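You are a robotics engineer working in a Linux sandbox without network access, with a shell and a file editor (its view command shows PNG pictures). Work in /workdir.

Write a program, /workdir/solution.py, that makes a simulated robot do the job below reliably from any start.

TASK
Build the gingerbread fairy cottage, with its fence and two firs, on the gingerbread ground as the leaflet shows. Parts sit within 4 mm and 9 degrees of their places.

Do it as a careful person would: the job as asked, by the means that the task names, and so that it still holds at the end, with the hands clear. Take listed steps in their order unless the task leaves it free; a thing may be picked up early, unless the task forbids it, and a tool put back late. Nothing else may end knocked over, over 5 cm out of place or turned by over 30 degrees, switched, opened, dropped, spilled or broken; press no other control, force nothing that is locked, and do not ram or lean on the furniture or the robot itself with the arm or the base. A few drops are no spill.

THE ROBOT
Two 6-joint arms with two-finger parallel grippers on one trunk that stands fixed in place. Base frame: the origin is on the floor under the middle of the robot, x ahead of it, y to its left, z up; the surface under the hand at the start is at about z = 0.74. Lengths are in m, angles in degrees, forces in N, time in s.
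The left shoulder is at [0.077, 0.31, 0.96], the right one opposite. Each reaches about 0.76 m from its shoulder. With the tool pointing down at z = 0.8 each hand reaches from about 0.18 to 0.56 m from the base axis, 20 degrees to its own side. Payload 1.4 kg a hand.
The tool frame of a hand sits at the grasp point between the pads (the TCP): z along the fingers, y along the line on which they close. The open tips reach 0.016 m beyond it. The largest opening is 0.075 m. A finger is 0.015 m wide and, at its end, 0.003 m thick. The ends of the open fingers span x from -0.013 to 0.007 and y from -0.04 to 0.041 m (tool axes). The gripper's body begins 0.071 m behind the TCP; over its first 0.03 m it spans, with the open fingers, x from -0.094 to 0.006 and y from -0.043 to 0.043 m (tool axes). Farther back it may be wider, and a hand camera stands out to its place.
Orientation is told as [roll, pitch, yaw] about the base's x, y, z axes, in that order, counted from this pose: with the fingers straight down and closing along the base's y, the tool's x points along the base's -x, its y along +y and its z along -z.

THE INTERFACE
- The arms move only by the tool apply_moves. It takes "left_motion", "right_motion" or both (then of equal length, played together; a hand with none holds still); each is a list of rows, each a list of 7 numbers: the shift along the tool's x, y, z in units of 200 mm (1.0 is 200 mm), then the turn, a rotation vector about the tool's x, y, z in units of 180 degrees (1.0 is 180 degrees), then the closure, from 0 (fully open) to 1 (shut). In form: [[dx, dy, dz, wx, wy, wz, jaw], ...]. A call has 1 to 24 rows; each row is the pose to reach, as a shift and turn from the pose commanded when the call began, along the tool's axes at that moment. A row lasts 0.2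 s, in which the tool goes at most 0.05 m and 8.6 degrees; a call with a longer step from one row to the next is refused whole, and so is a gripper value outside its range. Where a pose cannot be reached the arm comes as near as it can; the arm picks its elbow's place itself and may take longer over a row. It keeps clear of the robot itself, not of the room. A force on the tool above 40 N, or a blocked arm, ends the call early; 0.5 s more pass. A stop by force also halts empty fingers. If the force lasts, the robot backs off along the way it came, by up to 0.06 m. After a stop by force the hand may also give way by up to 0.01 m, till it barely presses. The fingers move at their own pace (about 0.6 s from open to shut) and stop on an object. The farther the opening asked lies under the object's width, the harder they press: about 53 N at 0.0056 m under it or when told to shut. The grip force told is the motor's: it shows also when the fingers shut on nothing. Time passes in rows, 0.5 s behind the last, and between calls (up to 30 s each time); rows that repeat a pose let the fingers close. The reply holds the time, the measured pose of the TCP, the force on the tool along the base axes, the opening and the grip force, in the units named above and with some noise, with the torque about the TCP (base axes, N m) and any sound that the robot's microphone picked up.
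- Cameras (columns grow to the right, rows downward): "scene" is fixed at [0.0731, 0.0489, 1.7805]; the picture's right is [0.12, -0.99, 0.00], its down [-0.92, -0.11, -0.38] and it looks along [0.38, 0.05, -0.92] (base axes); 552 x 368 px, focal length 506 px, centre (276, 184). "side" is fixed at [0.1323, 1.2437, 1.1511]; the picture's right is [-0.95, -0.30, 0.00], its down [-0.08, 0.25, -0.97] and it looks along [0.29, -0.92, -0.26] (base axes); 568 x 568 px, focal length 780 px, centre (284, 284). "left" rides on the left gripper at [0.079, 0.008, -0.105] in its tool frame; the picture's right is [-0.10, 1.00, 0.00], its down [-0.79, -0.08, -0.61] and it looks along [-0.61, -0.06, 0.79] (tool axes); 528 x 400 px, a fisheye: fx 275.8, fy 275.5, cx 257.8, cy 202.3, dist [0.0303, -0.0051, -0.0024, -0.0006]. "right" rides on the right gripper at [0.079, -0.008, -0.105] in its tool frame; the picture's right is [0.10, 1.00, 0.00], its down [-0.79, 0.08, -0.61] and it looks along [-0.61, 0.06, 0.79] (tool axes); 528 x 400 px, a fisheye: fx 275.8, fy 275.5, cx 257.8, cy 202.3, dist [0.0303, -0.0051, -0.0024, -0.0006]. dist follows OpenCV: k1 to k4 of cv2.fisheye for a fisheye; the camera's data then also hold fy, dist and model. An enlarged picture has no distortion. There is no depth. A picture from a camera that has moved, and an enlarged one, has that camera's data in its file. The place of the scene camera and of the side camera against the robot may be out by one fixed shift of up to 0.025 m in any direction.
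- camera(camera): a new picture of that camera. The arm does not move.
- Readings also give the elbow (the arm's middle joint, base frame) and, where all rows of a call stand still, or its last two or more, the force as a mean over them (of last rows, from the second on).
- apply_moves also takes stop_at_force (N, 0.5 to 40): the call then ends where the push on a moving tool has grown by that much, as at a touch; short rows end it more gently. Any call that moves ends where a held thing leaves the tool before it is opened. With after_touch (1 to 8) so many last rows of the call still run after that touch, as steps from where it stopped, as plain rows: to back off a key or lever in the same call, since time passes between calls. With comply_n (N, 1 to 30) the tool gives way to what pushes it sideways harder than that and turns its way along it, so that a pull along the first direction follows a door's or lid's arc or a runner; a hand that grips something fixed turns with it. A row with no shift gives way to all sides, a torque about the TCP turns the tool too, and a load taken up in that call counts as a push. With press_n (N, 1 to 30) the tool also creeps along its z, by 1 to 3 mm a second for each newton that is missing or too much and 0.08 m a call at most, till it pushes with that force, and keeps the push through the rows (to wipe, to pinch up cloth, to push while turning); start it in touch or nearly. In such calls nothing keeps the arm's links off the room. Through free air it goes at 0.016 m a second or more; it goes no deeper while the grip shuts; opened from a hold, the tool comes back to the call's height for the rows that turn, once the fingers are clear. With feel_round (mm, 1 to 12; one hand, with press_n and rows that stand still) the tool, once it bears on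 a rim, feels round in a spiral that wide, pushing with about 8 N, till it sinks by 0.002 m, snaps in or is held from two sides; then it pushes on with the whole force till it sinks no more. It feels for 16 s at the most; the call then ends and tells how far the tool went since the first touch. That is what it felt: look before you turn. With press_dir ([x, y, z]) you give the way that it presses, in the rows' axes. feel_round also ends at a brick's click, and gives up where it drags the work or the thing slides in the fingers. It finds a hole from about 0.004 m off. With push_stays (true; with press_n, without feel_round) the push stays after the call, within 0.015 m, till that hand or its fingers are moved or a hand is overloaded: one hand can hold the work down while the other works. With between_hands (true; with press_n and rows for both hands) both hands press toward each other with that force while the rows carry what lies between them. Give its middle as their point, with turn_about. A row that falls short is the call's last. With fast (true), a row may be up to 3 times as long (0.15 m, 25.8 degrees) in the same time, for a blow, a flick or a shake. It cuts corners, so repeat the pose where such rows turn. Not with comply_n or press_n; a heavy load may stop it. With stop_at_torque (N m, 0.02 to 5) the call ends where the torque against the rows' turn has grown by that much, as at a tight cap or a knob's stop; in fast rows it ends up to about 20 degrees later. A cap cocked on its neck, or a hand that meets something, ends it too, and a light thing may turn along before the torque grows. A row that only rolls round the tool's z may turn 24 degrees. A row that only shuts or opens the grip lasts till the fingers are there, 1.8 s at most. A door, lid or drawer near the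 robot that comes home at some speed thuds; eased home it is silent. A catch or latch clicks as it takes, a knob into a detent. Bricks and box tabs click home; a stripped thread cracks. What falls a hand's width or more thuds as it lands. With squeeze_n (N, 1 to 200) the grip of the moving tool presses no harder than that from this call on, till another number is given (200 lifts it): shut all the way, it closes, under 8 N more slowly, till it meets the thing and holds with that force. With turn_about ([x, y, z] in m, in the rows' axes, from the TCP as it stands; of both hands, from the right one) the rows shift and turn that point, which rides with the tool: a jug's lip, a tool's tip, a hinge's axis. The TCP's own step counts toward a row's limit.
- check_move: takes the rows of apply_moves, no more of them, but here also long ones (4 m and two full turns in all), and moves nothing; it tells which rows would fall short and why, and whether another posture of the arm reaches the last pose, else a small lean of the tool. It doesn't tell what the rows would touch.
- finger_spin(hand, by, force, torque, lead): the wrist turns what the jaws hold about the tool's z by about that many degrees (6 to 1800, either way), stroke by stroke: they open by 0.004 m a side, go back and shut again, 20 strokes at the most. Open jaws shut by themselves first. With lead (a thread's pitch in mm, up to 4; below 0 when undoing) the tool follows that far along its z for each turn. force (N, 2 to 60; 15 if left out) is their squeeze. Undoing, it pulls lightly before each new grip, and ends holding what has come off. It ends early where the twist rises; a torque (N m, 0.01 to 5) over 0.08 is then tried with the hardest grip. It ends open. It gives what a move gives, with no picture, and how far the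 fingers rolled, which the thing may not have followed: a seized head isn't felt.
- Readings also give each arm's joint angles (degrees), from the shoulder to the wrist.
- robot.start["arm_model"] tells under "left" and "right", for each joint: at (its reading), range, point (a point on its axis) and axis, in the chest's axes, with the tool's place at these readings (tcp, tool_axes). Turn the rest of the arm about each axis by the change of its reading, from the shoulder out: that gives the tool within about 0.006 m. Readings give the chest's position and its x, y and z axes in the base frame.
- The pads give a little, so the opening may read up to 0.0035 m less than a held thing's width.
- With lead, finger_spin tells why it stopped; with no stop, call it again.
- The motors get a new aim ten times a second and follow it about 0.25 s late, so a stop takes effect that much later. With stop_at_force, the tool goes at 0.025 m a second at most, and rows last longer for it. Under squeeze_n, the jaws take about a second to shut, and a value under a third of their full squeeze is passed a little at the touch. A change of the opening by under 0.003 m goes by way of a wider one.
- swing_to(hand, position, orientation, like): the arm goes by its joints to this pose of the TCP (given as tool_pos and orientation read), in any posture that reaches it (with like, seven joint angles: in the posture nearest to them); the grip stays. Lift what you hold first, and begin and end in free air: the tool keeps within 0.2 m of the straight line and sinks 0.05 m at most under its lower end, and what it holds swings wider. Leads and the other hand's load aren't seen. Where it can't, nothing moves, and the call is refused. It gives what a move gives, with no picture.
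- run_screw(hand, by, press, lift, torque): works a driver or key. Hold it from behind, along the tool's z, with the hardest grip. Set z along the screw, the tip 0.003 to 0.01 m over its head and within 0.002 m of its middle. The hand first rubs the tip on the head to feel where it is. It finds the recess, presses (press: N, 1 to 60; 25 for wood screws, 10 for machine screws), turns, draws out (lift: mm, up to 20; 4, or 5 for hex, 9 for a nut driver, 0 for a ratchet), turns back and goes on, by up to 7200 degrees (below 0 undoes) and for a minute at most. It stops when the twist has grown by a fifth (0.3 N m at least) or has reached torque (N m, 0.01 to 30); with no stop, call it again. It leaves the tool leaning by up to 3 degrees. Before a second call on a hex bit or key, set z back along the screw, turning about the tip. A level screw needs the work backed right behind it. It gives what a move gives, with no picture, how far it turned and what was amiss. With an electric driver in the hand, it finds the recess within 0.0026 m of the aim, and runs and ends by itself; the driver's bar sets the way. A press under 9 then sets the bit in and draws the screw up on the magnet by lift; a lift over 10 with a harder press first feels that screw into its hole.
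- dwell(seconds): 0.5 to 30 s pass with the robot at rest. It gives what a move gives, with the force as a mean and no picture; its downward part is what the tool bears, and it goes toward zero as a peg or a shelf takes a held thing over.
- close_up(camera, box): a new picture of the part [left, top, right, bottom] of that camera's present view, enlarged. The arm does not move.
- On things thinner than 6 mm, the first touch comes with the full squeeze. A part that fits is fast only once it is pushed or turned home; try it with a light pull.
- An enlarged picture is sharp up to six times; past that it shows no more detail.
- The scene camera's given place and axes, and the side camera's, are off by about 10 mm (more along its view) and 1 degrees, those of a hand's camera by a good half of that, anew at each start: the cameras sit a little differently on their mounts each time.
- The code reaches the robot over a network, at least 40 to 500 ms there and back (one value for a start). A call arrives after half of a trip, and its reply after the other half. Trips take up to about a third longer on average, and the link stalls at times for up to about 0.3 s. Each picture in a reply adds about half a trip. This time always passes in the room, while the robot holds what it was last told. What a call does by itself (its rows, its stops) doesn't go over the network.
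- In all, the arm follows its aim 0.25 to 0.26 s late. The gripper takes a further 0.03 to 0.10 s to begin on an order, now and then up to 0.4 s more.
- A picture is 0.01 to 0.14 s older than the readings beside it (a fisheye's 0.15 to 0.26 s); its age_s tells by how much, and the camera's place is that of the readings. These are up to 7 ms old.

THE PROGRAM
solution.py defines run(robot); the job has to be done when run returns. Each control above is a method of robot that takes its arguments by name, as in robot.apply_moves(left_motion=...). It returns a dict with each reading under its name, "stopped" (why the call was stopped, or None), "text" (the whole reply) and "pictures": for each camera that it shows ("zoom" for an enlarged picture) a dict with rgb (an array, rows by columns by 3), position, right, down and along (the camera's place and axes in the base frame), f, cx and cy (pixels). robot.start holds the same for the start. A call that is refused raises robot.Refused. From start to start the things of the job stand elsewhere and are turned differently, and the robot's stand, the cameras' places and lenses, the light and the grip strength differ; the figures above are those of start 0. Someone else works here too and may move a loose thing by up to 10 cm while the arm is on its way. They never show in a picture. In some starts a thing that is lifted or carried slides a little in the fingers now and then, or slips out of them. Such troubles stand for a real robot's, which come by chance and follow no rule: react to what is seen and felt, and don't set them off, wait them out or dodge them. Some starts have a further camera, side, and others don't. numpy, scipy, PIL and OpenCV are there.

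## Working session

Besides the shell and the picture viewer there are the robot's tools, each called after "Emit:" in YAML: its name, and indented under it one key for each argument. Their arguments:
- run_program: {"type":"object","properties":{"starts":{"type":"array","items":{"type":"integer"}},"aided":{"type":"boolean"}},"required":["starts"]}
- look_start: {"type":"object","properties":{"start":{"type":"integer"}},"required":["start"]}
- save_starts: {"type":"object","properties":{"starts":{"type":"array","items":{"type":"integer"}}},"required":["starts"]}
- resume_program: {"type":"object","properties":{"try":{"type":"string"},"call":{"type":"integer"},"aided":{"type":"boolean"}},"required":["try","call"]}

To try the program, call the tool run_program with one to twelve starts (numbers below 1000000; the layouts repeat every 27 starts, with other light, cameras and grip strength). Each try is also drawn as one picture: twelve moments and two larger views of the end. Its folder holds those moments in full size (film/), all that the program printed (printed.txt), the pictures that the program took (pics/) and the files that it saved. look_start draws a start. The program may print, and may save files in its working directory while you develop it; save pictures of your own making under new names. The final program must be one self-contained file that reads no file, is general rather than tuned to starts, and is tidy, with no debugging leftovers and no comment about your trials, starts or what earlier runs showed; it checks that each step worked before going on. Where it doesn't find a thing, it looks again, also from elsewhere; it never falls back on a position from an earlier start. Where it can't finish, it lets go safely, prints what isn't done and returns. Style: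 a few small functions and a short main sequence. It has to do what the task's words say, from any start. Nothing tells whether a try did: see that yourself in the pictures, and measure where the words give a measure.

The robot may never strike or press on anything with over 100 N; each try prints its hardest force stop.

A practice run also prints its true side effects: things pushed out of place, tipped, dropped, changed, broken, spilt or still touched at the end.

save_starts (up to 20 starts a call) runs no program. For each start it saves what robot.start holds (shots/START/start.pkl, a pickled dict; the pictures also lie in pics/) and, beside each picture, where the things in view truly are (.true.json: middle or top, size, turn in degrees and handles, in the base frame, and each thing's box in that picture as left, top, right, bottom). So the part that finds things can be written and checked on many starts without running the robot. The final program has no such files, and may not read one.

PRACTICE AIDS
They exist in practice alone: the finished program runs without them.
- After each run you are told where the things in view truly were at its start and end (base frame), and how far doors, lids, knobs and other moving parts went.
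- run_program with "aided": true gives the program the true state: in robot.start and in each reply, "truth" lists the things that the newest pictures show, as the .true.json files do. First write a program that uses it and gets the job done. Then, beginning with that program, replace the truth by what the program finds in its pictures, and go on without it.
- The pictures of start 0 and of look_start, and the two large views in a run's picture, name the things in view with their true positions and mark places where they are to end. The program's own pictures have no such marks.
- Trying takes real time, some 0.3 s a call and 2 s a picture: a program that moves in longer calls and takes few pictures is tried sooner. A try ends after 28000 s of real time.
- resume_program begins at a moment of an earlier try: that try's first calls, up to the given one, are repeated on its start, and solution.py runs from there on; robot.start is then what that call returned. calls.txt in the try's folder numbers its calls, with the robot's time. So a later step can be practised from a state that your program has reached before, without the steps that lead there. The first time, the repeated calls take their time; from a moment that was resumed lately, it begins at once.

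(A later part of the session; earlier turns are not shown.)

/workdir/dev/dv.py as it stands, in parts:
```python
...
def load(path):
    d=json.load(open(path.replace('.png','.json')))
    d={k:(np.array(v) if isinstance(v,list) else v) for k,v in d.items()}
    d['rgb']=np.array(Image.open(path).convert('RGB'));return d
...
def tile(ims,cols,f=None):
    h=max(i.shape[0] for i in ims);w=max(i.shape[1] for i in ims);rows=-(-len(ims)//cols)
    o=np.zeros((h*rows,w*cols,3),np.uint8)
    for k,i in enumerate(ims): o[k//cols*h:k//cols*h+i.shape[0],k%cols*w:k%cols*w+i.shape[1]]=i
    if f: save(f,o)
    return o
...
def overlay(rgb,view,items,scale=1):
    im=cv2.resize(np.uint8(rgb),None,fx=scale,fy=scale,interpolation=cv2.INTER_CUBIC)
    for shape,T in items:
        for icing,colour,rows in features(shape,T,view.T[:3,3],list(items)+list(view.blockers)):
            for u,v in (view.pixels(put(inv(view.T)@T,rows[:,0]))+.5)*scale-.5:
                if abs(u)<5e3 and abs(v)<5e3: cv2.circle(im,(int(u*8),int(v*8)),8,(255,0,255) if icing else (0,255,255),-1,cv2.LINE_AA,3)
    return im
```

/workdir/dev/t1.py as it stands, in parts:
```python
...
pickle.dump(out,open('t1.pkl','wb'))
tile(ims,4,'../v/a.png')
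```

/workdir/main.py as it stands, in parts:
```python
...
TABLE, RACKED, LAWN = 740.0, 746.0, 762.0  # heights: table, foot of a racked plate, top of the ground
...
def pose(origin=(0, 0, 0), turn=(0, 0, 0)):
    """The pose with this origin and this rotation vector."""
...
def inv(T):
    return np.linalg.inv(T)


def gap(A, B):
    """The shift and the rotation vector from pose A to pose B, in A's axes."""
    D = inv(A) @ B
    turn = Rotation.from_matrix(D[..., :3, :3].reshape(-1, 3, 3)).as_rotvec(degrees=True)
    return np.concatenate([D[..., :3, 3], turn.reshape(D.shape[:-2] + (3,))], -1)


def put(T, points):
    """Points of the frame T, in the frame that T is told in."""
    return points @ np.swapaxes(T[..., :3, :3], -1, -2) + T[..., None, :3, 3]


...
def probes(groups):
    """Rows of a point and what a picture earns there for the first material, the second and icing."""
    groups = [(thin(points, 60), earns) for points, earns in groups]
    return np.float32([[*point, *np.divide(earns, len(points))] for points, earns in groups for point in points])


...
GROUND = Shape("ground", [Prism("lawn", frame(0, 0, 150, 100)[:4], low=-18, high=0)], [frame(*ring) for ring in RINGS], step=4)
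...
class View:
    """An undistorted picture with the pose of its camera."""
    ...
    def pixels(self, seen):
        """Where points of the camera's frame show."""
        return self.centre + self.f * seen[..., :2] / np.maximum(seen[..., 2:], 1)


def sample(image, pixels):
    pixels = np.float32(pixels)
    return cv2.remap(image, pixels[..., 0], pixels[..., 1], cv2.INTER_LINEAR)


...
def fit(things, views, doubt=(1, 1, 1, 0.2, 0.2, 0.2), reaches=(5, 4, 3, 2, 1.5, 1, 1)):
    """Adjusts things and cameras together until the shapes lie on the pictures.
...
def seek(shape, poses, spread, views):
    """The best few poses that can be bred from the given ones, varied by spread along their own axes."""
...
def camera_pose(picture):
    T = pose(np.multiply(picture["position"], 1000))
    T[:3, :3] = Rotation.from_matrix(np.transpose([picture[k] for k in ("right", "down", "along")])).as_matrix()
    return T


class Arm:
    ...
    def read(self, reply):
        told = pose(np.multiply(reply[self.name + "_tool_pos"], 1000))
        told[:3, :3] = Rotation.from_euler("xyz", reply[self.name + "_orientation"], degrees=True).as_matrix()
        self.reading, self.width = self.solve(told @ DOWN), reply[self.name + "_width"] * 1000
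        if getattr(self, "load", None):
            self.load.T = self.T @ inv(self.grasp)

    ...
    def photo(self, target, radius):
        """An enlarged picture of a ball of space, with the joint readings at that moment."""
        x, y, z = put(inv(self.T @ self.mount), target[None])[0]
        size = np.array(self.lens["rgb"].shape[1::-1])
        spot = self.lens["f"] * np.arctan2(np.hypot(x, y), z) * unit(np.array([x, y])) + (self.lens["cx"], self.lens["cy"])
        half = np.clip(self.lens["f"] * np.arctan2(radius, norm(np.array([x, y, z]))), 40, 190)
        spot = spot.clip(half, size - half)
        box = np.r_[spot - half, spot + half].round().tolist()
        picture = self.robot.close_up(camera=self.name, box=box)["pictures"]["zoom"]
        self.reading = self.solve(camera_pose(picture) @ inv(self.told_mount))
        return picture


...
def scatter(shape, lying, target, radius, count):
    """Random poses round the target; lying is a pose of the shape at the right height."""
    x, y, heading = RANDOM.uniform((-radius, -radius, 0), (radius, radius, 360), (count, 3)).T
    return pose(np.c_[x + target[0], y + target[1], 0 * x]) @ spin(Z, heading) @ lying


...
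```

Emit:
run_program:
  starts: [0,1,2,3,4,5,6,7,8,9,10,11]

```text
start 0: the program ran to its end; ended at 57 s after 30 calls; force stops 0; side effects: none; picture: runs/008_start0/film.png
truly, at the start (base frame, m): gingerbread ground middle [0.47, 0.077, 0.751], turned -9.0 degrees; doorway gable middle [0.563, 0.382, 0.811], turned -111.0 degrees; window gable middle [0.61, 0.365, 0.811], turned -111.0 degrees; cottage door middle [0.451, -0.148, 0.775], turned -95.0 degrees; cottage fence middle [0.442, -0.245, 0.771], turned -95.0 degrees; cottage wall middle [0.465, 0.419, 0.776], turned -111.0 degrees; forked fir half middle [0.5, -0.163, 0.788], turned -95.0 degrees; pointed fir half middle [0.55, -0.168, 0.792], turned -95.0 degrees; cottage wall middle [0.512, 0.402, 0.776], turned -111.0 degrees; forked fir half middle [0.49, -0.267, 0.788], turned -95.0 degrees; pointed fir half middle [0.54, -0.271, 0.792], turned -95.0 degrees; cottage roof middle [0.326, 0.446, 0.76], turned 2.0 degrees; cottage roof middle [0.331, 0.296, 0.76], turned 2.0 degrees; wafer ridge roll middle [0.301, -0.168, 0.752], turned 88.0 degrees; marble roof board middle [0.329, 0.371, 0.744], turned -88.0 degrees; moss brownie middle [0.388, -0.43, 0.758], turned -90.0 degrees
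truly, at the end (base frame, m): gingerbread ground middle [0.47, 0.077, 0.751], turned -9.0 degrees; doorway gable middle [0.563, 0.382, 0.811], turned -111.0 degrees; window gable middle [0.61, 0.365, 0.811], turned -111.0 degrees; cottage door middle [0.451, -0.148, 0.775], turned -95.0 degrees; cottage fence middle [0.442, -0.245, 0.771], turned -95.0 degrees; cottage wall middle [0.465, 0.419, 0.776], turned -111.0 degrees; forked fir half middle [0.5, -0.163, 0.788], turned -95.0 degrees; pointed fir half middle [0.55, -0.168, 0.792], turned -95.0 degrees; cottage wall middle [0.512, 0.402, 0.776], turned -111.0 degrees; forked fir half middle [0.49, -0.267, 0.788], turned -95.0 degrees; pointed fir half middle [0.54, -0.271, 0.792], turned -95.0 degrees; cottage roof middle [0.326, 0.446, 0.76], turned 2.0 degrees; cottage roof middle [0.331, 0.296, 0.76], turned 2.0 degrees; wafer ridge roll middle [0.301, -0.168, 0.752], turned 88.0 degrees; marble roof board middle [0.329, 0.371, 0.744], turned -88.0 degrees; moss brownie middle [0.388, -0.43, 0.758], turned -90.0 degrees
Traceback (most recent call last):
  File "solution.py", line 855, in run
    s = learn_arms(room)
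  File "solution.py", line 812, in learn_arms
    raise Trouble("the ground is not to be found")
<run_path>.Trouble: the ground is not to be found
end 55.5 12.168990538

start 1: the program ran to its end; ended at 49 s after 30 calls; force stops 0; side effects: none; picture: runs/008_start1/film.png
truly, at the start (base frame, m): gingerbread ground middle [0.528, 0.126, 0.751], turned -88.0 degrees; doorway gable middle [0.576, 0.446, 0.811], turned -83.0 degrees; window gable middle [0.625, 0.452, 0.811], turned -83.0 degrees; cottage door middle [0.454, -0.169, 0.775], turned -69.0 degrees; cottage fence middle [0.488, -0.26, 0.771], turned -69.0 degrees; cottage wall middle [0.472, 0.433, 0.776], turned -83.0 degrees; forked fir half middle [0.504, -0.161, 0.788], turned -69.0 degrees; pointed fir half middle [0.551, -0.143, 0.792], turned -69.0 degrees; cottage wall middle [0.521, 0.439, 0.776], turned -83.0 degrees; forked fir half middle [0.54, -0.258, 0.788], turned -69.0 degrees; pointed fir half middle [0.587, -0.241, 0.792], turned -69.0 degrees; cottage roof middle [0.322, 0.551, 0.76], turned 102.0 degrees; cottage roof middle [0.331, 0.152, 0.752], turned -6.0 degrees; wafer ridge roll middle [0.366, -0.278, 0.754], turned -25.0 degrees; marble roof board middle [0.348, 0.456, 0.744], turned -86.0 degrees; moss brownie middle [0.388, -0.43, 0.758], turned -90.0 degrees
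truly, at the end (base frame, m): gingerbread ground middle [0.528, 0.126, 0.751], turned -88.0 degrees; doorway gable middle [0.576, 0.446, 0.811], turned -83.0 degrees; window gable middle [0.625, 0.452, 0.811], turned -83.0 degrees; cottage door middle [0.454, -0.169, 0.775], turned -69.0 degrees; cottage fence middle [0.488, -0.26, 0.771], turned -69.0 degrees; cottage wall middle [0.472, 0.433, 0.776], turned -83.0 degrees; forked fir half middle [0.504, -0.161, 0.788], turned -69.0 degrees; pointed fir half middle [0.551, -0.143, 0.792], turned -69.0 degrees; cottage wall middle [0.521, 0.439, 0.776], turned -83.0 degrees; forked fir half middle [0.54, -0.258, 0.788], turned -69.0 degrees; pointed fir half middle [0.587, -0.241, 0.792], turned -69.0 degrees; cottage roof middle [0.322, 0.551, 0.76], turned 102.0 degrees; cottage roof middle [0.331, 0.152, 0.752], turned -6.0 degrees; wafer ridge roll middle [0.366, -0.278, 0.754], turned -25.0 degrees; moss brownie middle [0.388, -0.43, 0.758], turned -90.0 degrees; marble brownie board middle [0.448, -0.43, 0.744], turned -90.0 degrees
truly, parts that move: green brownie box right front ear turns from 90 (shut) to 0 (open) degrees: -0 at the start, -0 to -0 on the way, -0 at the end
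Traceback (most recent call last):
  File "solution.py", line 855, in run
    s = learn_arms(room)
  File "solution.py", line 812, in learn_arms
    raise Trouble("the ground is not to be found")
<run_path>.Trouble: the ground is not to be found
end 48.1 12.23436729

start 2: the program ran to its end; ended at 47 s after 30 calls; force stops 0; side effects: none; picture: runs/008_start2/film.png
truly, at the start (base frame, m): gingerbread ground middle [0.537, 0.172, 0.751], turned -176.0 degrees; doorway gable middle [0.605, 0.404, 0.811], turned -95.0 degrees; window gable middle [0.655, 0.4, 0.811], turned -95.0 degrees; cottage door middle [0.486, -0.133, 0.775], turned -82.0 degrees; cottage fence middle [0.5, -0.229, 0.771], turned -82.0 degrees; cottage wall middle [0.501, 0.412, 0.776], turned -95.0 degrees; forked fir half middle [0.537, -0.135, 0.788], turned -82.0 degrees; pointed fir half middle [0.586, -0.128, 0.792], turned -82.0 degrees; cottage wall middle [0.551, 0.408, 0.776], turned -95.0 degrees; forked fir half middle [0.552, -0.238, 0.788], turned -82.0 degrees; pointed fir half middle [0.602, -0.231, 0.792], turned -82.0 degrees; cottage roof middle [0.437, 0.607, 0.76], turned -98.0 degrees; cottage roof middle [0.376, 0.447, 0.76], turned -15.0 degrees; wafer ridge roll middle [0.604, -0.014, 0.746], turned -81.0 degrees; moss brownie middle [0.438, -0.38, 0.758], turned -90.0 degrees; green brownie box right front ear middle [0.395, -0.591, 0.741], turned to -0.0 degrees (shut 90.0, open 0.0)
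truly, at the end (base frame, m): gingerbread ground middle [0.537, 0.172, 0.751], turned -176.0 degrees; doorway gable middle [0.605, 0.404, 0.811], turned -95.0 degrees; window gable middle [0.655, 0.4, 0.811], turned -95.0 degrees; cottage door middle [0.486, -0.133, 0.775], turned -82.0 degrees; cottage fence middle [0.5, -0.229, 0.771], turned -82.0 degrees; cottage wall middle [0.501, 0.412, 0.776], turned -95.0 degrees; forked fir half middle [0.537, -0.135, 0.788], turned -82.0 degrees; pointed fir half middle [0.586, -0.128, 0.792], turned -82.0 degrees; cottage wall middle [0.551, 0.408, 0.776], turned -95.0 degrees; forked fir half middle [0.552, -0.238, 0.788], turned -82.0 degrees; pointed fir half middle [0.602, -0.231, 0.792], turned -82.0 degrees; cottage roof middle [0.437, 0.607, 0.76], turned -98.0 degrees; cottage roof middle [0.376, 0.447, 0.76], turned -15.0 degrees; wafer ridge roll middle [0.604, -0.014, 0.746], turned -81.0 degrees; marble roof board middle [0.388, 0.47, 0.744], turned -90.0 degrees; gable drying rack middle [0.576, 0.406, 0.749], turned -95.0 degrees
truly, parts that move: green brownie box right front ear turns from 90 (shut) to 0 (open) degrees: -0 at the start, -0 to -0 on the way, -0 at the end
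Traceback (most recent call last):
  File "solution.py", line 855, in run
    s = learn_arms(room)
  File "solution.py", line 812, in learn_arms
    raise Trouble("the ground is not to be found")
<run_path>.Trouble: the ground is not to be found
end 46.3 13.681126156

start 3: the program ran to its end; ended at 49 s after 30 calls; force stops 0; side effects: none; picture: runs/008_start3/film.png
truly, at the start (base frame, m): gingerbread ground middle [0.47, 0.125, 0.751], turned 11.0 degrees; doorway gable middle [0.568, 0.396, 0.811], turned -90.0 degrees; window gable middle [0.618, 0.396, 0.811], turned -90.0 degrees; cottage door middle [0.451, -0.117, 0.775], turned -94.0 degrees; cottage fence middle [0.445, -0.213, 0.771], turned -94.0 degrees; cottage wall middle [0.463, 0.396, 0.776], turned -90.0 degrees; forked fir half middle [0.501, -0.13, 0.788], turned -94.0 degrees; pointed fir half middle [0.55, -0.134, 0.792], turned -94.0 degrees; cottage wall middle [0.513, 0.396, 0.776], turned -90.0 degrees; forked fir half middle [0.493, -0.234, 0.788], turned -94.0 degrees; pointed fir half middle [0.543, -0.237, 0.792], turned -94.0 degrees; cottage roof middle [0.341, 0.62, 0.76], turned -82.0 degrees; cottage roof middle [0.35, 0.408, 0.76], turned -1.0 degrees; wafer ridge roll middle [0.635, -0.107, 0.746], turned 12.0 degrees; moss brownie middle [0.388, -0.38, 0.758], turned -90.0 degrees; marble roof board middle [0.352, 0.483, 0.744], turned -91.0 degrees
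truly, at the end (base frame, m): gingerbread ground middle [0.47, 0.125, 0.751], turned 11.0 degrees; doorway gable middle [0.568, 0.396, 0.811], turned -90.0 degrees; window gable middle [0.618, 0.396, 0.811], turned -90.0 degrees; cottage door middle [0.451, -0.117, 0.775], turned -94.0 degrees; cottage fence middle [0.445, -0.213, 0.771], turned -94.0 degrees; cottage wall middle [0.463, 0.396, 0.776], turned -90.0 degrees; forked fir half middle [0.501, -0.13, 0.788], turned -94.0 degrees; pointed fir half middle [0.55, -0.134, 0.792], turned -94.0 degrees; cottage wall middle [0.513, 0.396, 0.776], turned -90.0 degrees; forked fir half middle [0.493, -0.234, 0.788], turned -94.0 degrees; pointed fir half middle [0.543, -0.237, 0.792], turned -94.0 degrees; cottage roof middle [0.341, 0.62, 0.76], turned -82.0 degrees; cottage roof middle [0.35, 0.408, 0.76], turned -1.0 degrees; wafer ridge roll middle [0.635, -0.107, 0.746], turned 12.0 degrees; marble roof board middle [0.352, 0.483, 0.744], turned -91.0 degrees; gable drying rack middle [0.538, 0.396, 0.749], turned -90.0 degrees
truly, parts that move: green brownie box right front ear turns from 90 (shut) to 0 (open) degrees: -0 at the start, -0 to -0 on the way, -0 at the end
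Traceback (most recent call last):
  File "solution.py", line 855, in run
    s = learn_arms(room)
  File "solution.py", line 812, in learn_arms
    raise Trouble("the ground is not to be found")
<run_path>.Trouble: the ground is not to be found
end 48.5 13.18817155

start 4: the program ran to its end; ended at 52 s after 30 calls; force stops 0; side effects: none; picture: runs/008_start4/film.png
truly, at the start (base frame, m): gingerbread ground middle [0.522, 0.049, 0.751], turned -90.0 degrees; doorway gable middle [0.659, 0.393, 0.811], turned -84.0 degrees; window gable middle [0.709, 0.398, 0.811], turned -84.0 degrees; cottage door middle [0.503, -0.226, 0.775], turned -79.0 degrees; cottage fence middle [0.521, -0.321, 0.771], turned -79.0 degrees; cottage wall middle [0.555, 0.383, 0.776], turned -84.0 degrees; forked fir half middle [0.554, -0.226, 0.788], turned -79.0 degrees; pointed fir half middle [0.603, -0.217, 0.792], turned -79.0 degrees; cottage wall middle [0.605, 0.388, 0.776], turned -84.0 degrees; forked fir half middle [0.573, -0.329, 0.788], turned -79.0 degrees; pointed fir half middle [0.623, -0.319, 0.792], turned -79.0 degrees; cottage roof middle [0.382, 0.487, 0.76], turned 64.0 degrees; cottage roof middle [0.388, 0.295, 0.76], turned 0.0 degrees; wafer ridge roll middle [0.354, -0.015, 0.746], turned 0.0 degrees; marble roof board middle [0.388, 0.37, 0.744], turned -90.0 degrees; moss brownie middle [0.438, -0.48, 0.758], turned -90.0 degrees
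truly, at the end (base frame, m): gingerbread ground middle [0.522, 0.049, 0.751], turned -90.0 degrees; doorway gable middle [0.659, 0.393, 0.811], turned -84.0 degrees; window gable middle [0.709, 0.398, 0.811], turned -84.0 degrees; cottage door middle [0.503, -0.226, 0.775], turned -79.0 degrees; cottage fence middle [0.521, -0.321, 0.771], turned -79.0 degrees; cottage wall middle [0.555, 0.383, 0.776], turned -84.0 degrees; forked fir half middle [0.554, -0.226, 0.788], turned -79.0 degrees; pointed fir half middle [0.603, -0.217, 0.792], turned -79.0 degrees; cottage wall middle [0.605, 0.388, 0.776], turned -84.0 degrees; forked fir half middle [0.573, -0.329, 0.788], turned -79.0 degrees; pointed fir half middle [0.623, -0.319, 0.792], turned -79.0 degrees; cottage roof middle [0.382, 0.487, 0.76], turned 64.0 degrees; cottage roof middle [0.388, 0.295, 0.76], turned 0.0 degrees; wafer ridge roll middle [0.354, -0.015, 0.746], turned 0.0 degrees; moss brownie middle [0.438, -0.48, 0.758], turned -90.0 degrees; marble roof board middle [0.388, 0.37, 0.744], turned -90.0 degrees
Traceback (most recent call last):
  File "solution.py", line 855, in run
    s = learn_arms(room)
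  File "solution.py", line 812, in learn_arms
    raise Trouble("the ground is not to be found")
<run_path>.Trouble: the ground is not to be found
end 51.8 11.608744568999999

start 5: the program ran to its end; ended at 81 s after 50 calls; force stops 0; side effects: none; picture: runs/008_start5/film.png
truly, at the start (base frame, m): gingerbread ground middle [0.526, 0.104, 0.751], turned -87.0 degrees; doorway gable middle [0.549, 0.445, 0.811], turned -92.0 degrees; window gable middle [0.599, 0.443, 0.811], turned -92.0 degrees; cottage door middle [0.496, -0.146, 0.775], turned -100.0 degrees; cottage fence middle [0.48, -0.241, 0.771], turned -100.0 degrees; cottage wall middle [0.444, 0.45, 0.776], turned -92.0 degrees; forked fir half middle [0.544, -0.164, 0.788], turned -100.0 degrees; pointed fir half middle [0.593, -0.172, 0.792], turned -100.0 degrees; cottage wall middle [0.494, 0.448, 0.776], turned -92.0 degrees; forked fir half middle [0.526, -0.266, 0.788], turned -100.0 degrees; pointed fir half middle [0.576, -0.275, 0.792], turned -100.0 degrees; cottage roof middle [0.344, 0.51, 0.76], turned 1.0 degrees; cottage roof middle [0.326, 0.374, 0.76], turned -175.0 degrees; wafer ridge roll middle [0.302, -0.12, 0.754], turned 103.0 degrees; moss brownie middle [0.388, -0.43, 0.758], turned -90.0 degrees; marble roof board middle [0.345, 0.435, 0.744], turned -89.0 degrees
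truly, at the end (base frame, m): gingerbread ground middle [0.526, 0.104, 0.751], turned -87.0 degrees; doorway gable middle [0.549, 0.445, 0.811], turned -92.0 degrees; window gable middle [0.599, 0.443, 0.811], turned -92.0 degrees; cottage door middle [0.496, -0.146, 0.775], turned -100.0 degrees; cottage fence middle [0.48, -0.241, 0.771], turned -100.0 degrees; cottage wall middle [0.444, 0.45, 0.776], turned -92.0 degrees; forked fir half middle [0.544, -0.164, 0.788], turned -100.0 degrees; pointed fir half middle [0.593, -0.172, 0.792], turned -100.0 degrees; cottage wall middle [0.494, 0.448, 0.776], turned -92.0 degrees; forked fir half middle [0.526, -0.266, 0.788], turned -100.0 degrees; pointed fir half middle [0.576, -0.275, 0.792], turned -100.0 degrees; cottage roof middle [0.344, 0.51, 0.76], turned 1.0 degrees; cottage roof middle [0.326, 0.374, 0.76], turned -175.0 degrees; wafer ridge roll middle [0.302, -0.12, 0.754], turned 103.0 degrees; marble wafer board middle [0.316, -0.175, 0.748], turned -81.0 degrees; fir drying rack middle [0.535, -0.215, 0.749], turned -100.0 degrees
Traceback (most recent call last):
  File "solution.py", line 855, in run
    s = learn_arms(room)
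  File "solution.py", line 812, in learn_arms
    raise Trouble("the ground is not to be found")
<run_path>.Trouble: the ground is not to be found
end 81.1 17.080178277

start 6: the program ran to its end; ended at 45 s after 30 calls; force stops 0; side effects: none; picture: runs/008_start6/film.png
truly, at the start (base frame, m): gingerbread ground middle [0.402, 0.057, 0.751], turned -165.0 degrees; doorway gable middle [0.501, 0.368, 0.811], turned -77.0 degrees; window gable middle [0.55, 0.38, 0.811], turned -77.0 degrees; cottage door middle [0.429, -0.195, 0.775], turned -74.0 degrees; cottage fence middle [0.456, -0.288, 0.771], turned -74.0 degrees; cottage wall middle [0.4, 0.344, 0.776], turned -77.0 degrees; forked fir half middle [0.479, -0.19, 0.788], turned -74.0 degrees; pointed fir half middle [0.527, -0.176, 0.792], turned -74.0 degrees; cottage wall middle [0.448, 0.356, 0.776], turned -77.0 degrees; forked fir half middle [0.509, -0.29, 0.788], turned -74.0 degrees; pointed fir half middle [0.557, -0.276, 0.792], turned -74.0 degrees; cottage roof middle [0.266, 0.437, 0.76], turned 2.0 degrees; cottage roof middle [0.27, 0.287, 0.76], turned 2.0 degrees; wafer ridge roll middle [0.364, -0.176, 0.747], turned -172.0 degrees; marble roof board middle [0.268, 0.362, 0.744], turned -88.0 degrees; moss brownie middle [0.338, -0.48, 0.758], turned -90.0 degrees
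truly, at the end (base frame, m): gingerbread ground middle [0.402, 0.057, 0.751], turned -165.0 degrees; doorway gable middle [0.501, 0.368, 0.811], turned -77.0 degrees; window gable middle [0.55, 0.38, 0.811], turned -77.0 degrees; cottage door middle [0.429, -0.195, 0.775], turned -74.0 degrees; cottage fence middle [0.456, -0.288, 0.771], turned -74.0 degrees; cottage wall middle [0.4, 0.344, 0.776], turned -77.0 degrees; forked fir half middle [0.479, -0.19, 0.788], turned -74.0 degrees; pointed fir half middle [0.527, -0.176, 0.792], turned -74.0 degrees; cottage wall middle [0.448, 0.356, 0.776], turned -77.0 degrees; forked fir half middle [0.509, -0.29, 0.788], turned -74.0 degrees; pointed fir half middle [0.557, -0.276, 0.792], turned -74.0 degrees; cottage roof middle [0.266, 0.437, 0.76], turned 2.0 degrees; cottage roof middle [0.27, 0.287, 0.76], turned 2.0 degrees; wafer ridge roll middle [0.364, -0.176, 0.747], turned -172.0 degrees; moss brownie middle [0.338, -0.48, 0.758], turned -90.0 degrees; marble roof board middle [0.268, 0.362, 0.744], turned -88.0 degrees
Traceback (most recent call last):
  File "solution.py", line 855, in run
    s = learn_arms(room)
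  File "solution.py", line 812, in learn_arms
    raise Trouble("the ground is not to be found")
<run_path>.Trouble: the ground is not to be found
end 44.7 12.839729755999999

start 7: the program ran to its end; ended at 45 s after 30 calls; force stops 0; side effects: none; picture: runs/008_start7/film.png
truly, at the start (base frame, m): gingerbread ground middle [0.495, 0.099, 0.751], turned -95.0 degrees; doorway gable middle [0.568, 0.428, 0.811], turned -88.0 degrees; window gable middle [0.617, 0.429, 0.811], turned -88.0 degrees; cottage door middle [0.458, -0.128, 0.775], turned -90.0 degrees; cottage fence middle [0.458, -0.225, 0.771], turned -90.0 degrees; cottage wall middle [0.463, 0.424, 0.776], turned -88.0 degrees; forked fir half middle [0.508, -0.138, 0.788], turned -90.0 degrees; pointed fir half middle [0.558, -0.138, 0.792], turned -90.0 degrees; cottage wall middle [0.513, 0.426, 0.776], turned -88.0 degrees; forked fir half middle [0.508, -0.242, 0.788], turned -90.0 degrees; pointed fir half middle [0.558, -0.242, 0.792], turned -90.0 degrees; cottage roof middle [0.328, 0.52, 0.76], turned 133.0 degrees; cottage roof middle [0.344, 0.354, 0.76], turned 4.0 degrees; wafer ridge roll middle [0.648, -0.346, 0.746], turned 123.0 degrees; moss brownie middle [0.388, -0.43, 0.758], turned -90.0 degrees; marble brownie board middle [0.448, -0.43, 0.744], turned -90.0 degrees
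truly, at the end (base frame, m): gingerbread ground middle [0.495, 0.099, 0.751], turned -95.0 degrees; doorway gable middle [0.568, 0.428, 0.811], turned -88.0 degrees; window gable middle [0.617, 0.429, 0.811], turned -88.0 degrees; cottage door middle [0.458, -0.128, 0.775], turned -90.0 degrees; cottage fence middle [0.458, -0.225, 0.771], turned -90.0 degrees; cottage wall middle [0.463, 0.424, 0.776], turned -88.0 degrees; forked fir half middle [0.508, -0.138, 0.788], turned -90.0 degrees; pointed fir half middle [0.558, -0.138, 0.792], turned -90.0 degrees; cottage wall middle [0.513, 0.426, 0.776], turned -88.0 degrees; forked fir half middle [0.508, -0.242, 0.788], turned -90.0 degrees; pointed fir half middle [0.558, -0.242, 0.792], turned -90.0 degrees; cottage roof middle [0.328, 0.52, 0.76], turned 133.0 degrees; cottage roof middle [0.344, 0.354, 0.76], turned 4.0 degrees; wafer ridge roll middle [0.648, -0.346, 0.746], turned 123.0 degrees; moss brownie middle [0.388, -0.43, 0.758], turned -90.0 degrees; marble brownie board middle [0.448, -0.43, 0.744], turned -90.0 degrees
Traceback (most recent call last):
  File "solution.py", line 855, in run
    s = learn_arms(room)
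  File "solution.py", line 812, in learn_arms
    raise Trouble("the ground is not to be found")
<run_path>.Trouble: the ground is not to be found
end 44.8 12.855411884

start 8: the program ran to its end; ended at 78 s after 43 calls; force stops 0; side effects: none; picture: runs/008_start8/film.png
truly, at the start (base frame, m): gingerbread ground middle [0.476, 0.065, 0.751], turned -93.0 degrees; doorway gable middle [0.515, 0.381, 0.811], turned -100.0 degrees; window gable middle [0.564, 0.373, 0.811], turned -100.0 degrees; cottage door middle [0.476, -0.213, 0.775], turned -100.0 degrees; cottage fence middle [0.46, -0.308, 0.771], turned -100.0 degrees; cottage wall middle [0.412, 0.399, 0.776], turned -100.0 degrees; forked fir half middle [0.524, -0.231, 0.788], turned -100.0 degrees; pointed fir half middle [0.573, -0.239, 0.792], turned -100.0 degrees; cottage wall middle [0.461, 0.391, 0.776], turned -100.0 degrees; forked fir half middle [0.506, -0.333, 0.788], turned -100.0 degrees; pointed fir half middle [0.555, -0.342, 0.792], turned -100.0 degrees; cottage roof middle [0.284, 0.369, 0.76], turned -155.0 degrees; cottage roof middle [0.255, 0.217, 0.76], turned -176.0 degrees; wafer ridge roll middle [0.289, -0.143, 0.761], turned -78.0 degrees; moss brownie middle [0.338, -0.48, 0.758], turned -90.0 degrees; marble roof board middle [0.284, 0.331, 0.744], turned -91.0 degrees
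truly, at the end (base frame, m): gingerbread ground middle [0.476, 0.065, 0.751], turned -93.0 degrees; doorway gable middle [0.515, 0.381, 0.811], turned -100.0 degrees; window gable middle [0.564, 0.373, 0.811], turned -100.0 degrees; cottage door middle [0.476, -0.213, 0.775], turned -100.0 degrees; cottage fence middle [0.46, -0.308, 0.771], turned -100.0 degrees; cottage wall middle [0.412, 0.399, 0.776], turned -100.0 degrees; forked fir half middle [0.524, -0.231, 0.788], turned -100.0 degrees; pointed fir half middle [0.573, -0.239, 0.792], turned -100.0 degrees; cottage wall middle [0.461, 0.391, 0.776], turned -100.0 degrees; forked fir half middle [0.506, -0.333, 0.788], turned -100.0 degrees; pointed fir half middle [0.555, -0.342, 0.792], turned -100.0 degrees; cottage roof middle [0.284, 0.369, 0.76], turned -155.0 degrees; cottage roof middle [0.255, 0.217, 0.76], turned -176.0 degrees; wafer ridge roll middle [0.289, -0.143, 0.761], turned -78.0 degrees; marble wafer board middle [0.282, -0.192, 0.748], turned -79.0 degrees; fir drying rack middle [0.515, -0.282, 0.749], turned -100.0 degrees
Traceback (most recent call last):
  File "solution.py", line 855, in run
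    s = learn_arms(room)
  File "solution.py", line 812, in learn_arms
    raise Trouble("the ground is not to be found")
<run_path>.Trouble: the ground is not to be found
end 77.3 13.113783196

start 9: the program ran to its end; ended at 52 s after 30 calls; force stops 0; side effects: none; picture: runs/008_start9/film.png
truly, at the start (base frame, m): gingerbread ground middle [0.359, -0.022, 0.751], turned 11.0 degrees; doorway gable middle [0.487, 0.331, 0.811], turned -87.0 degrees; window gable middle [0.536, 0.333, 0.811], turned -87.0 degrees; cottage door middle [0.34, -0.245, 0.775], turned -98.0 degrees; cottage fence middle [0.327, -0.342, 0.771], turned -98.0 degrees; cottage wall middle [0.382, 0.326, 0.776], turned -87.0 degrees; forked fir half middle [0.389, -0.262, 0.788], turned -98.0 degrees; pointed fir half middle [0.438, -0.269, 0.792], turned -98.0 degrees; cottage wall middle [0.432, 0.328, 0.776], turned -87.0 degrees; forked fir half middle [0.375, -0.365, 0.788], turned -98.0 degrees; pointed fir half middle [0.424, -0.372, 0.792], turned -98.0 degrees; cottage roof middle [0.227, 0.378, 0.76], turned -111.0 degrees; cottage roof middle [0.232, 0.226, 0.76], turned 39.0 degrees; wafer ridge roll middle [0.529, -0.337, 0.746], turned -19.0 degrees; marble roof board middle [0.241, 0.284, 0.744], turned -89.0 degrees; marble wafer board middle [0.248, -0.28, 0.748], turned -90.0 degrees
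truly, at the end (base frame, m): gingerbread ground middle [0.359, -0.022, 0.751], turned 11.0 degrees; doorway gable middle [0.487, 0.331, 0.811], turned -87.0 degrees; window gable middle [0.536, 0.333, 0.811], turned -87.0 degrees; cottage door middle [0.34, -0.245, 0.775], turned -98.0 degrees; cottage fence middle [0.327, -0.342, 0.771], turned -98.0 degrees; cottage wall middle [0.382, 0.326, 0.776], turned -87.0 degrees; forked fir half middle [0.389, -0.262, 0.788], turned -98.0 degrees; pointed fir half middle [0.438, -0.269, 0.792], turned -98.0 degrees; cottage wall middle [0.432, 0.328, 0.776], turned -87.0 degrees; forked fir half middle [0.375, -0.365, 0.788], turned -98.0 degrees; pointed fir half middle [0.424, -0.372, 0.792], turned -98.0 degrees; cottage roof middle [0.227, 0.378, 0.76], turned -111.0 degrees; cottage roof middle [0.232, 0.226, 0.76], turned 39.0 degrees; wafer ridge roll middle [0.529, -0.337, 0.746], turned -19.0 degrees; gable drying rack middle [0.457, 0.329, 0.749], turned -87.0 degrees; moss brownie middle [0.288, -0.53, 0.758], turned -90.0 degrees
Traceback (most recent call last):
  File "solution.py", line 855, in run
    s = learn_arms(room)
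  File "solution.py", line 812, in learn_arms
    raise Trouble("the ground is not to be found")
<run_path>.Trouble: the ground is not to be found
end 51.3 13.222118585

start 10: the program ran to its end; ended at 52 s after 31 calls; force stops 0; side effects: none; picture: runs/008_start10/film.png
truly, at the start (base frame, m): gingerbread ground middle [0.518, 0.013, 0.751], turned -88.0 degrees; doorway gable middle [0.555, 0.296, 0.811], turned -93.0 degrees; window gable middle [0.605, 0.293, 0.811], turned -93.0 degrees; cottage door middle [0.44, -0.235, 0.775], turned -89.0 degrees; cottage fence middle [0.441, -0.332, 0.771], turned -89.0 degrees; cottage wall middle [0.451, 0.301, 0.776], turned -93.0 degrees; forked fir half middle [0.49, -0.244, 0.788], turned -89.0 degrees; pointed fir half middle [0.54, -0.243, 0.792], turned -89.0 degrees; cottage wall middle [0.501, 0.298, 0.776], turned -93.0 degrees; forked fir half middle [0.491, -0.348, 0.788], turned -89.0 degrees; pointed fir half middle [0.541, -0.347, 0.792], turned -89.0 degrees; cottage roof middle [0.35, 0.423, 0.76], turned -5.0 degrees; cottage roof middle [0.337, 0.273, 0.76], turned -5.0 degrees; wafer ridge roll middle [0.627, -0.235, 0.746], turned -33.0 degrees; marble roof board middle [0.344, 0.348, 0.744], turned -95.0 degrees; moss brownie middle [0.388, -0.53, 0.758], turned -90.0 degrees
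truly, at the end (base frame, m): gingerbread ground middle [0.518, 0.013, 0.751], turned -88.0 degrees; doorway gable middle [0.555, 0.296, 0.811], turned -93.0 degrees; window gable middle [0.605, 0.293, 0.811], turned -93.0 degrees; cottage door middle [0.44, -0.235, 0.775], turned -89.0 degrees; cottage fence middle [0.441, -0.332, 0.771], turned -89.0 degrees; cottage wall middle [0.451, 0.301, 0.776], turned -93.0 degrees; forked fir half middle [0.49, -0.244, 0.788], turned -89.0 degrees; pointed fir half middle [0.54, -0.243, 0.792], turned -89.0 degrees; cottage wall middle [0.501, 0.298, 0.776], turned -93.0 degrees; forked fir half middle [0.491, -0.348, 0.788], turned -89.0 degrees; pointed fir half middle [0.541, -0.347, 0.792], turned -89.0 degrees; cottage roof middle [0.35, 0.423, 0.76], turned -5.0 degrees; cottage roof middle [0.337, 0.273, 0.76], turned -5.0 degrees; wafer ridge roll middle [0.627, -0.235, 0.746], turned -33.0 degrees; moss brownie middle [0.388, -0.53, 0.758], turned -90.0 degrees; marble roof board middle [0.344, 0.348, 0.744], turned -95.0 degrees
Traceback (most recent call last):
  File "solution.py", line 855, in run
    s = learn_arms(room)
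  File "solution.py", line 812, in learn_arms
    raise Trouble("the ground is not to be found")
<run_path>.Trouble: the ground is not to be found
end 52.0 13.248296282

start 11: the program ran to its end; ended at 45 s after 30 calls; force stops 0; side effects: none; picture: runs/008_start11/film.png
truly, at the start (base frame, m): gingerbread ground middle [0.402, 0.006, 0.751], turned -91.0 degrees; doorway gable middle [0.424, 0.318, 0.811], turned -87.0 degrees; window gable middle [0.474, 0.321, 0.811], turned -87.0 degrees; cottage door middle [0.346, -0.229, 0.775], turned -91.0 degrees; cottage fence middle [0.344, -0.326, 0.771], turned -91.0 degrees; cottage wall middle [0.32, 0.312, 0.776], turned -87.0 degrees; forked fir half middle [0.396, -0.24, 0.788], turned -91.0 degrees; pointed fir half middle [0.446, -0.241, 0.792], turned -91.0 degrees; cottage wall middle [0.37, 0.315, 0.776], turned -87.0 degrees; forked fir half middle [0.394, -0.344, 0.788], turned -91.0 degrees; pointed fir half middle [0.444, -0.345, 0.792], turned -91.0 degrees; cottage roof middle [0.219, 0.42, 0.76], turned -1.0 degrees; cottage roof middle [0.216, 0.27, 0.76], turned -1.0 degrees; wafer ridge roll middle [0.665, -0.317, 0.746], turned -179.0 degrees; marble wafer board middle [0.248, -0.28, 0.748], turned -90.0 degrees; fir drying rack middle [0.395, -0.292, 0.749], turned -91.0 degrees
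truly, at the end (base frame, m): gingerbread ground middle [0.402, 0.006, 0.751], turned -91.0 degrees; doorway gable middle [0.424, 0.318, 0.811], turned -87.0 degrees; window gable middle [0.474, 0.321, 0.811], turned -87.0 degrees; cottage door middle [0.346, -0.229, 0.775], turned -91.0 degrees; cottage fence middle [0.344, -0.326, 0.771], turned -91.0 degrees; cottage wall middle [0.32, 0.312, 0.776], turned -87.0 degrees; forked fir half middle [0.396, -0.24, 0.788], turned -91.0 degrees; pointed fir half middle [0.446, -0.241, 0.792], turned -91.0 degrees; cottage wall middle [0.37, 0.315, 0.776], turned -87.0 degrees; forked fir half middle [0.394, -0.344, 0.788], turned -91.0 degrees; pointed fir half middle [0.444, -0.345, 0.792], turned -91.0 degrees; cottage roof middle [0.219, 0.42, 0.76], turned -1.0 degrees; cottage roof middle [0.216, 0.27, 0.76], turned -1.0 degrees; wafer ridge roll middle [0.665, -0.317, 0.746], turned -179.0 degrees; moss brownie middle [0.288, -0.53, 0.758], turned -90.0 degrees; gable drying rack middle [0.395, 0.316, 0.749], turned -87.0 degrees
Traceback (most recent call last):
  File "solution.py", line 855, in run
    s = learn_arms(room)
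  File "solution.py", line 812, in learn_arms
    raise Trouble("the ground is not to be found")
<run_path>.Trouble: the ground is not to be found
end 45.2 11.994214136
```

```bash
cd /workdir; sed -n 21,32p /tmp/ps.log; cd dev; cat >> dv.py <<'E'
def calls(run):
    out=[]
    with open(f'/workdir/runs/{run}/calls.pkl','rb') as f:
        while True:
            try: out.append(pickle.load(f))
            except Exception: return out
def pic(c):
    p=dict(list(c[2]['pictures'].values())[0]);p['rgb']=cv2.imdecode(p['rgb'],1);return p
exec(open('/workdir/dev/rec.py').read().split('def truth_pose')[1].join(['def truth_pose','']))
def truths(n):
    things={}
    for cam in('scene','side'):
        for t in json.load(open(f'/workdir/shots/{n}/pics/000_{cam}.true.json'))['things']: things[tuple(t['centre'])]=t
    return [(s,T) for s,T in map(truth_pose,things.values()) if s]
E
cat > t3.py <<'E'
from dv import *
ims=[]
for n in range(12):
    C=[c for c in calls(f'008_start{n}') if c[0]=='close_up']
    p=pic(C[0]);v=View(p,camera_pose(p));G=truths(n)[0][1]
    t=time.time()
    P=seek(GROUND,scatter(GROUND,pose((0,0,LAWN)),(460,50),220,60000),np.array([6,6,10,2,2,3]),[v])
    (T,),(q,)=fit([(GROUND,P[0],(30,30,30,6,6,6))],[v],doubt=[1e-3]*6,reaches=(8,6,4,3,2,1.5,1,1))
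    uv=v.pixels(put(inv(v.T)@T,GROUND.probes[:60,:3]))
    print(n,p['rgb'].shape,p['f'],round(time.time()-t,2),gap(G,T),round(q,2),np.median(sample(v.layers,uv[None])[0],0))
    ims.append(overlay(p['rgb'],v,[(GROUND,T)]))
tile(ims,4,'../v/a.png')
E
python3 t3.py
```

```text
root         1  0.3  0.3  67244 13072 ?        S<Ll 18:40   0:13 /process_api --firecracker-init --addr 0.0.0.0:2024 --max-ws-buffer-size 32768 --bloc
agent      446  0.0  0.1   5928  4928 ?        Ss   18:41   0:00 bash /dev/fd/3
Mem:            3987         274        3761          13         147        3712
19:42:43
USER       PID %CPU %MEM    VSZ   RSS TTY      STAT START   TIME COMMAND
root         1  0.3  0.3  67244 13072 ?        S<Ll 18:40   0:13 /process_api --firecracker-init --addr 0.0.0.0:2024 --max-ws-buffer-size 32768 --bloc
agent      446  0.0  0.1   5928  4928 ?        Ss   18:41   0:00 bash /dev/fd/3
Mem:            3987         251        3811          13          93        3735
19:42:58
USER       PID %CPU %MEM    VSZ   RSS TTY      STAT START   TIME COMMAND
0 (528, 528, 3) 431.1 0.76 [ -8.51 -21.79  -2.34  -3.02   1.97   0.09] 0.0 [-0.11  0.51  2.44  4.67]
1 (528, 528, 3) 430.0 0.75 [ 22.47  32.6  -18.68   6.78   1.56   3.43] 0.0 [-0.11  0.5   2.53  4.81]
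2 (528, 528, 3) 428.5 0.62 [-6.15  8.06  0.62  2.09 -1.57  0.4 ] 0.07 [-0.06  0.54  2.44  4.64]
3 (528, 528, 3) 431.4 0.62 [  2.14 -20.36  13.4   -2.11  -0.64  -1.62] 0.0 [-0.14  0.47  2.49  4.78]
4 (528, 528, 3) 429.6 0.62 [  9.21 -11.07   2.    -0.06   1.09  -0.65] 0.0 [-0.13  0.49  2.5   4.76]
5 (528, 528, 3) 430.6 0.57 [-8.59 -3.8   5.06 -0.03 -1.25  3.81] 0.26 [-0.07  0.56  2.52  4.75]
6 (528, 528, 3) 431.1 0.49 [-30.77   1.23  -5.22  -2.08   4.1   -3.08] 0.0 [-0.05  0.51  2.51  4.77]
7 (528, 528, 3) 428.8 0.53 [ 53.53  61.85  -4.8   -6.07   1.47 -73.12] 0.0 [-0.07  0.53  2.41  4.61]
8 (528, 528, 3) 430.4 0.57 [ 9.46  7.96 -4.85  0.58 -1.12 -1.08] 0.45 [-0.06  0.59  2.41  4.56]
9 (528, 528, 3) 427.6 0.7 [  3.44 -10.96   0.68  -2.49  -0.35  -0.76] 0.04 [-0.08  0.52  2.45  4.66]
10 (528, 528, 3) 431.1 0.51 [  6.95 -22.47  13.94  -4.57  -1.02   3.38] 0.0 [-0.12  0.51  2.53  4.8 ]
11 (528, 528, 3) 429.6 0.61 [-7.14  6.21 -2.42 -0.48  0.14 -2.51] 0.01 [-0.11  0.51  2.53  4.79]
```

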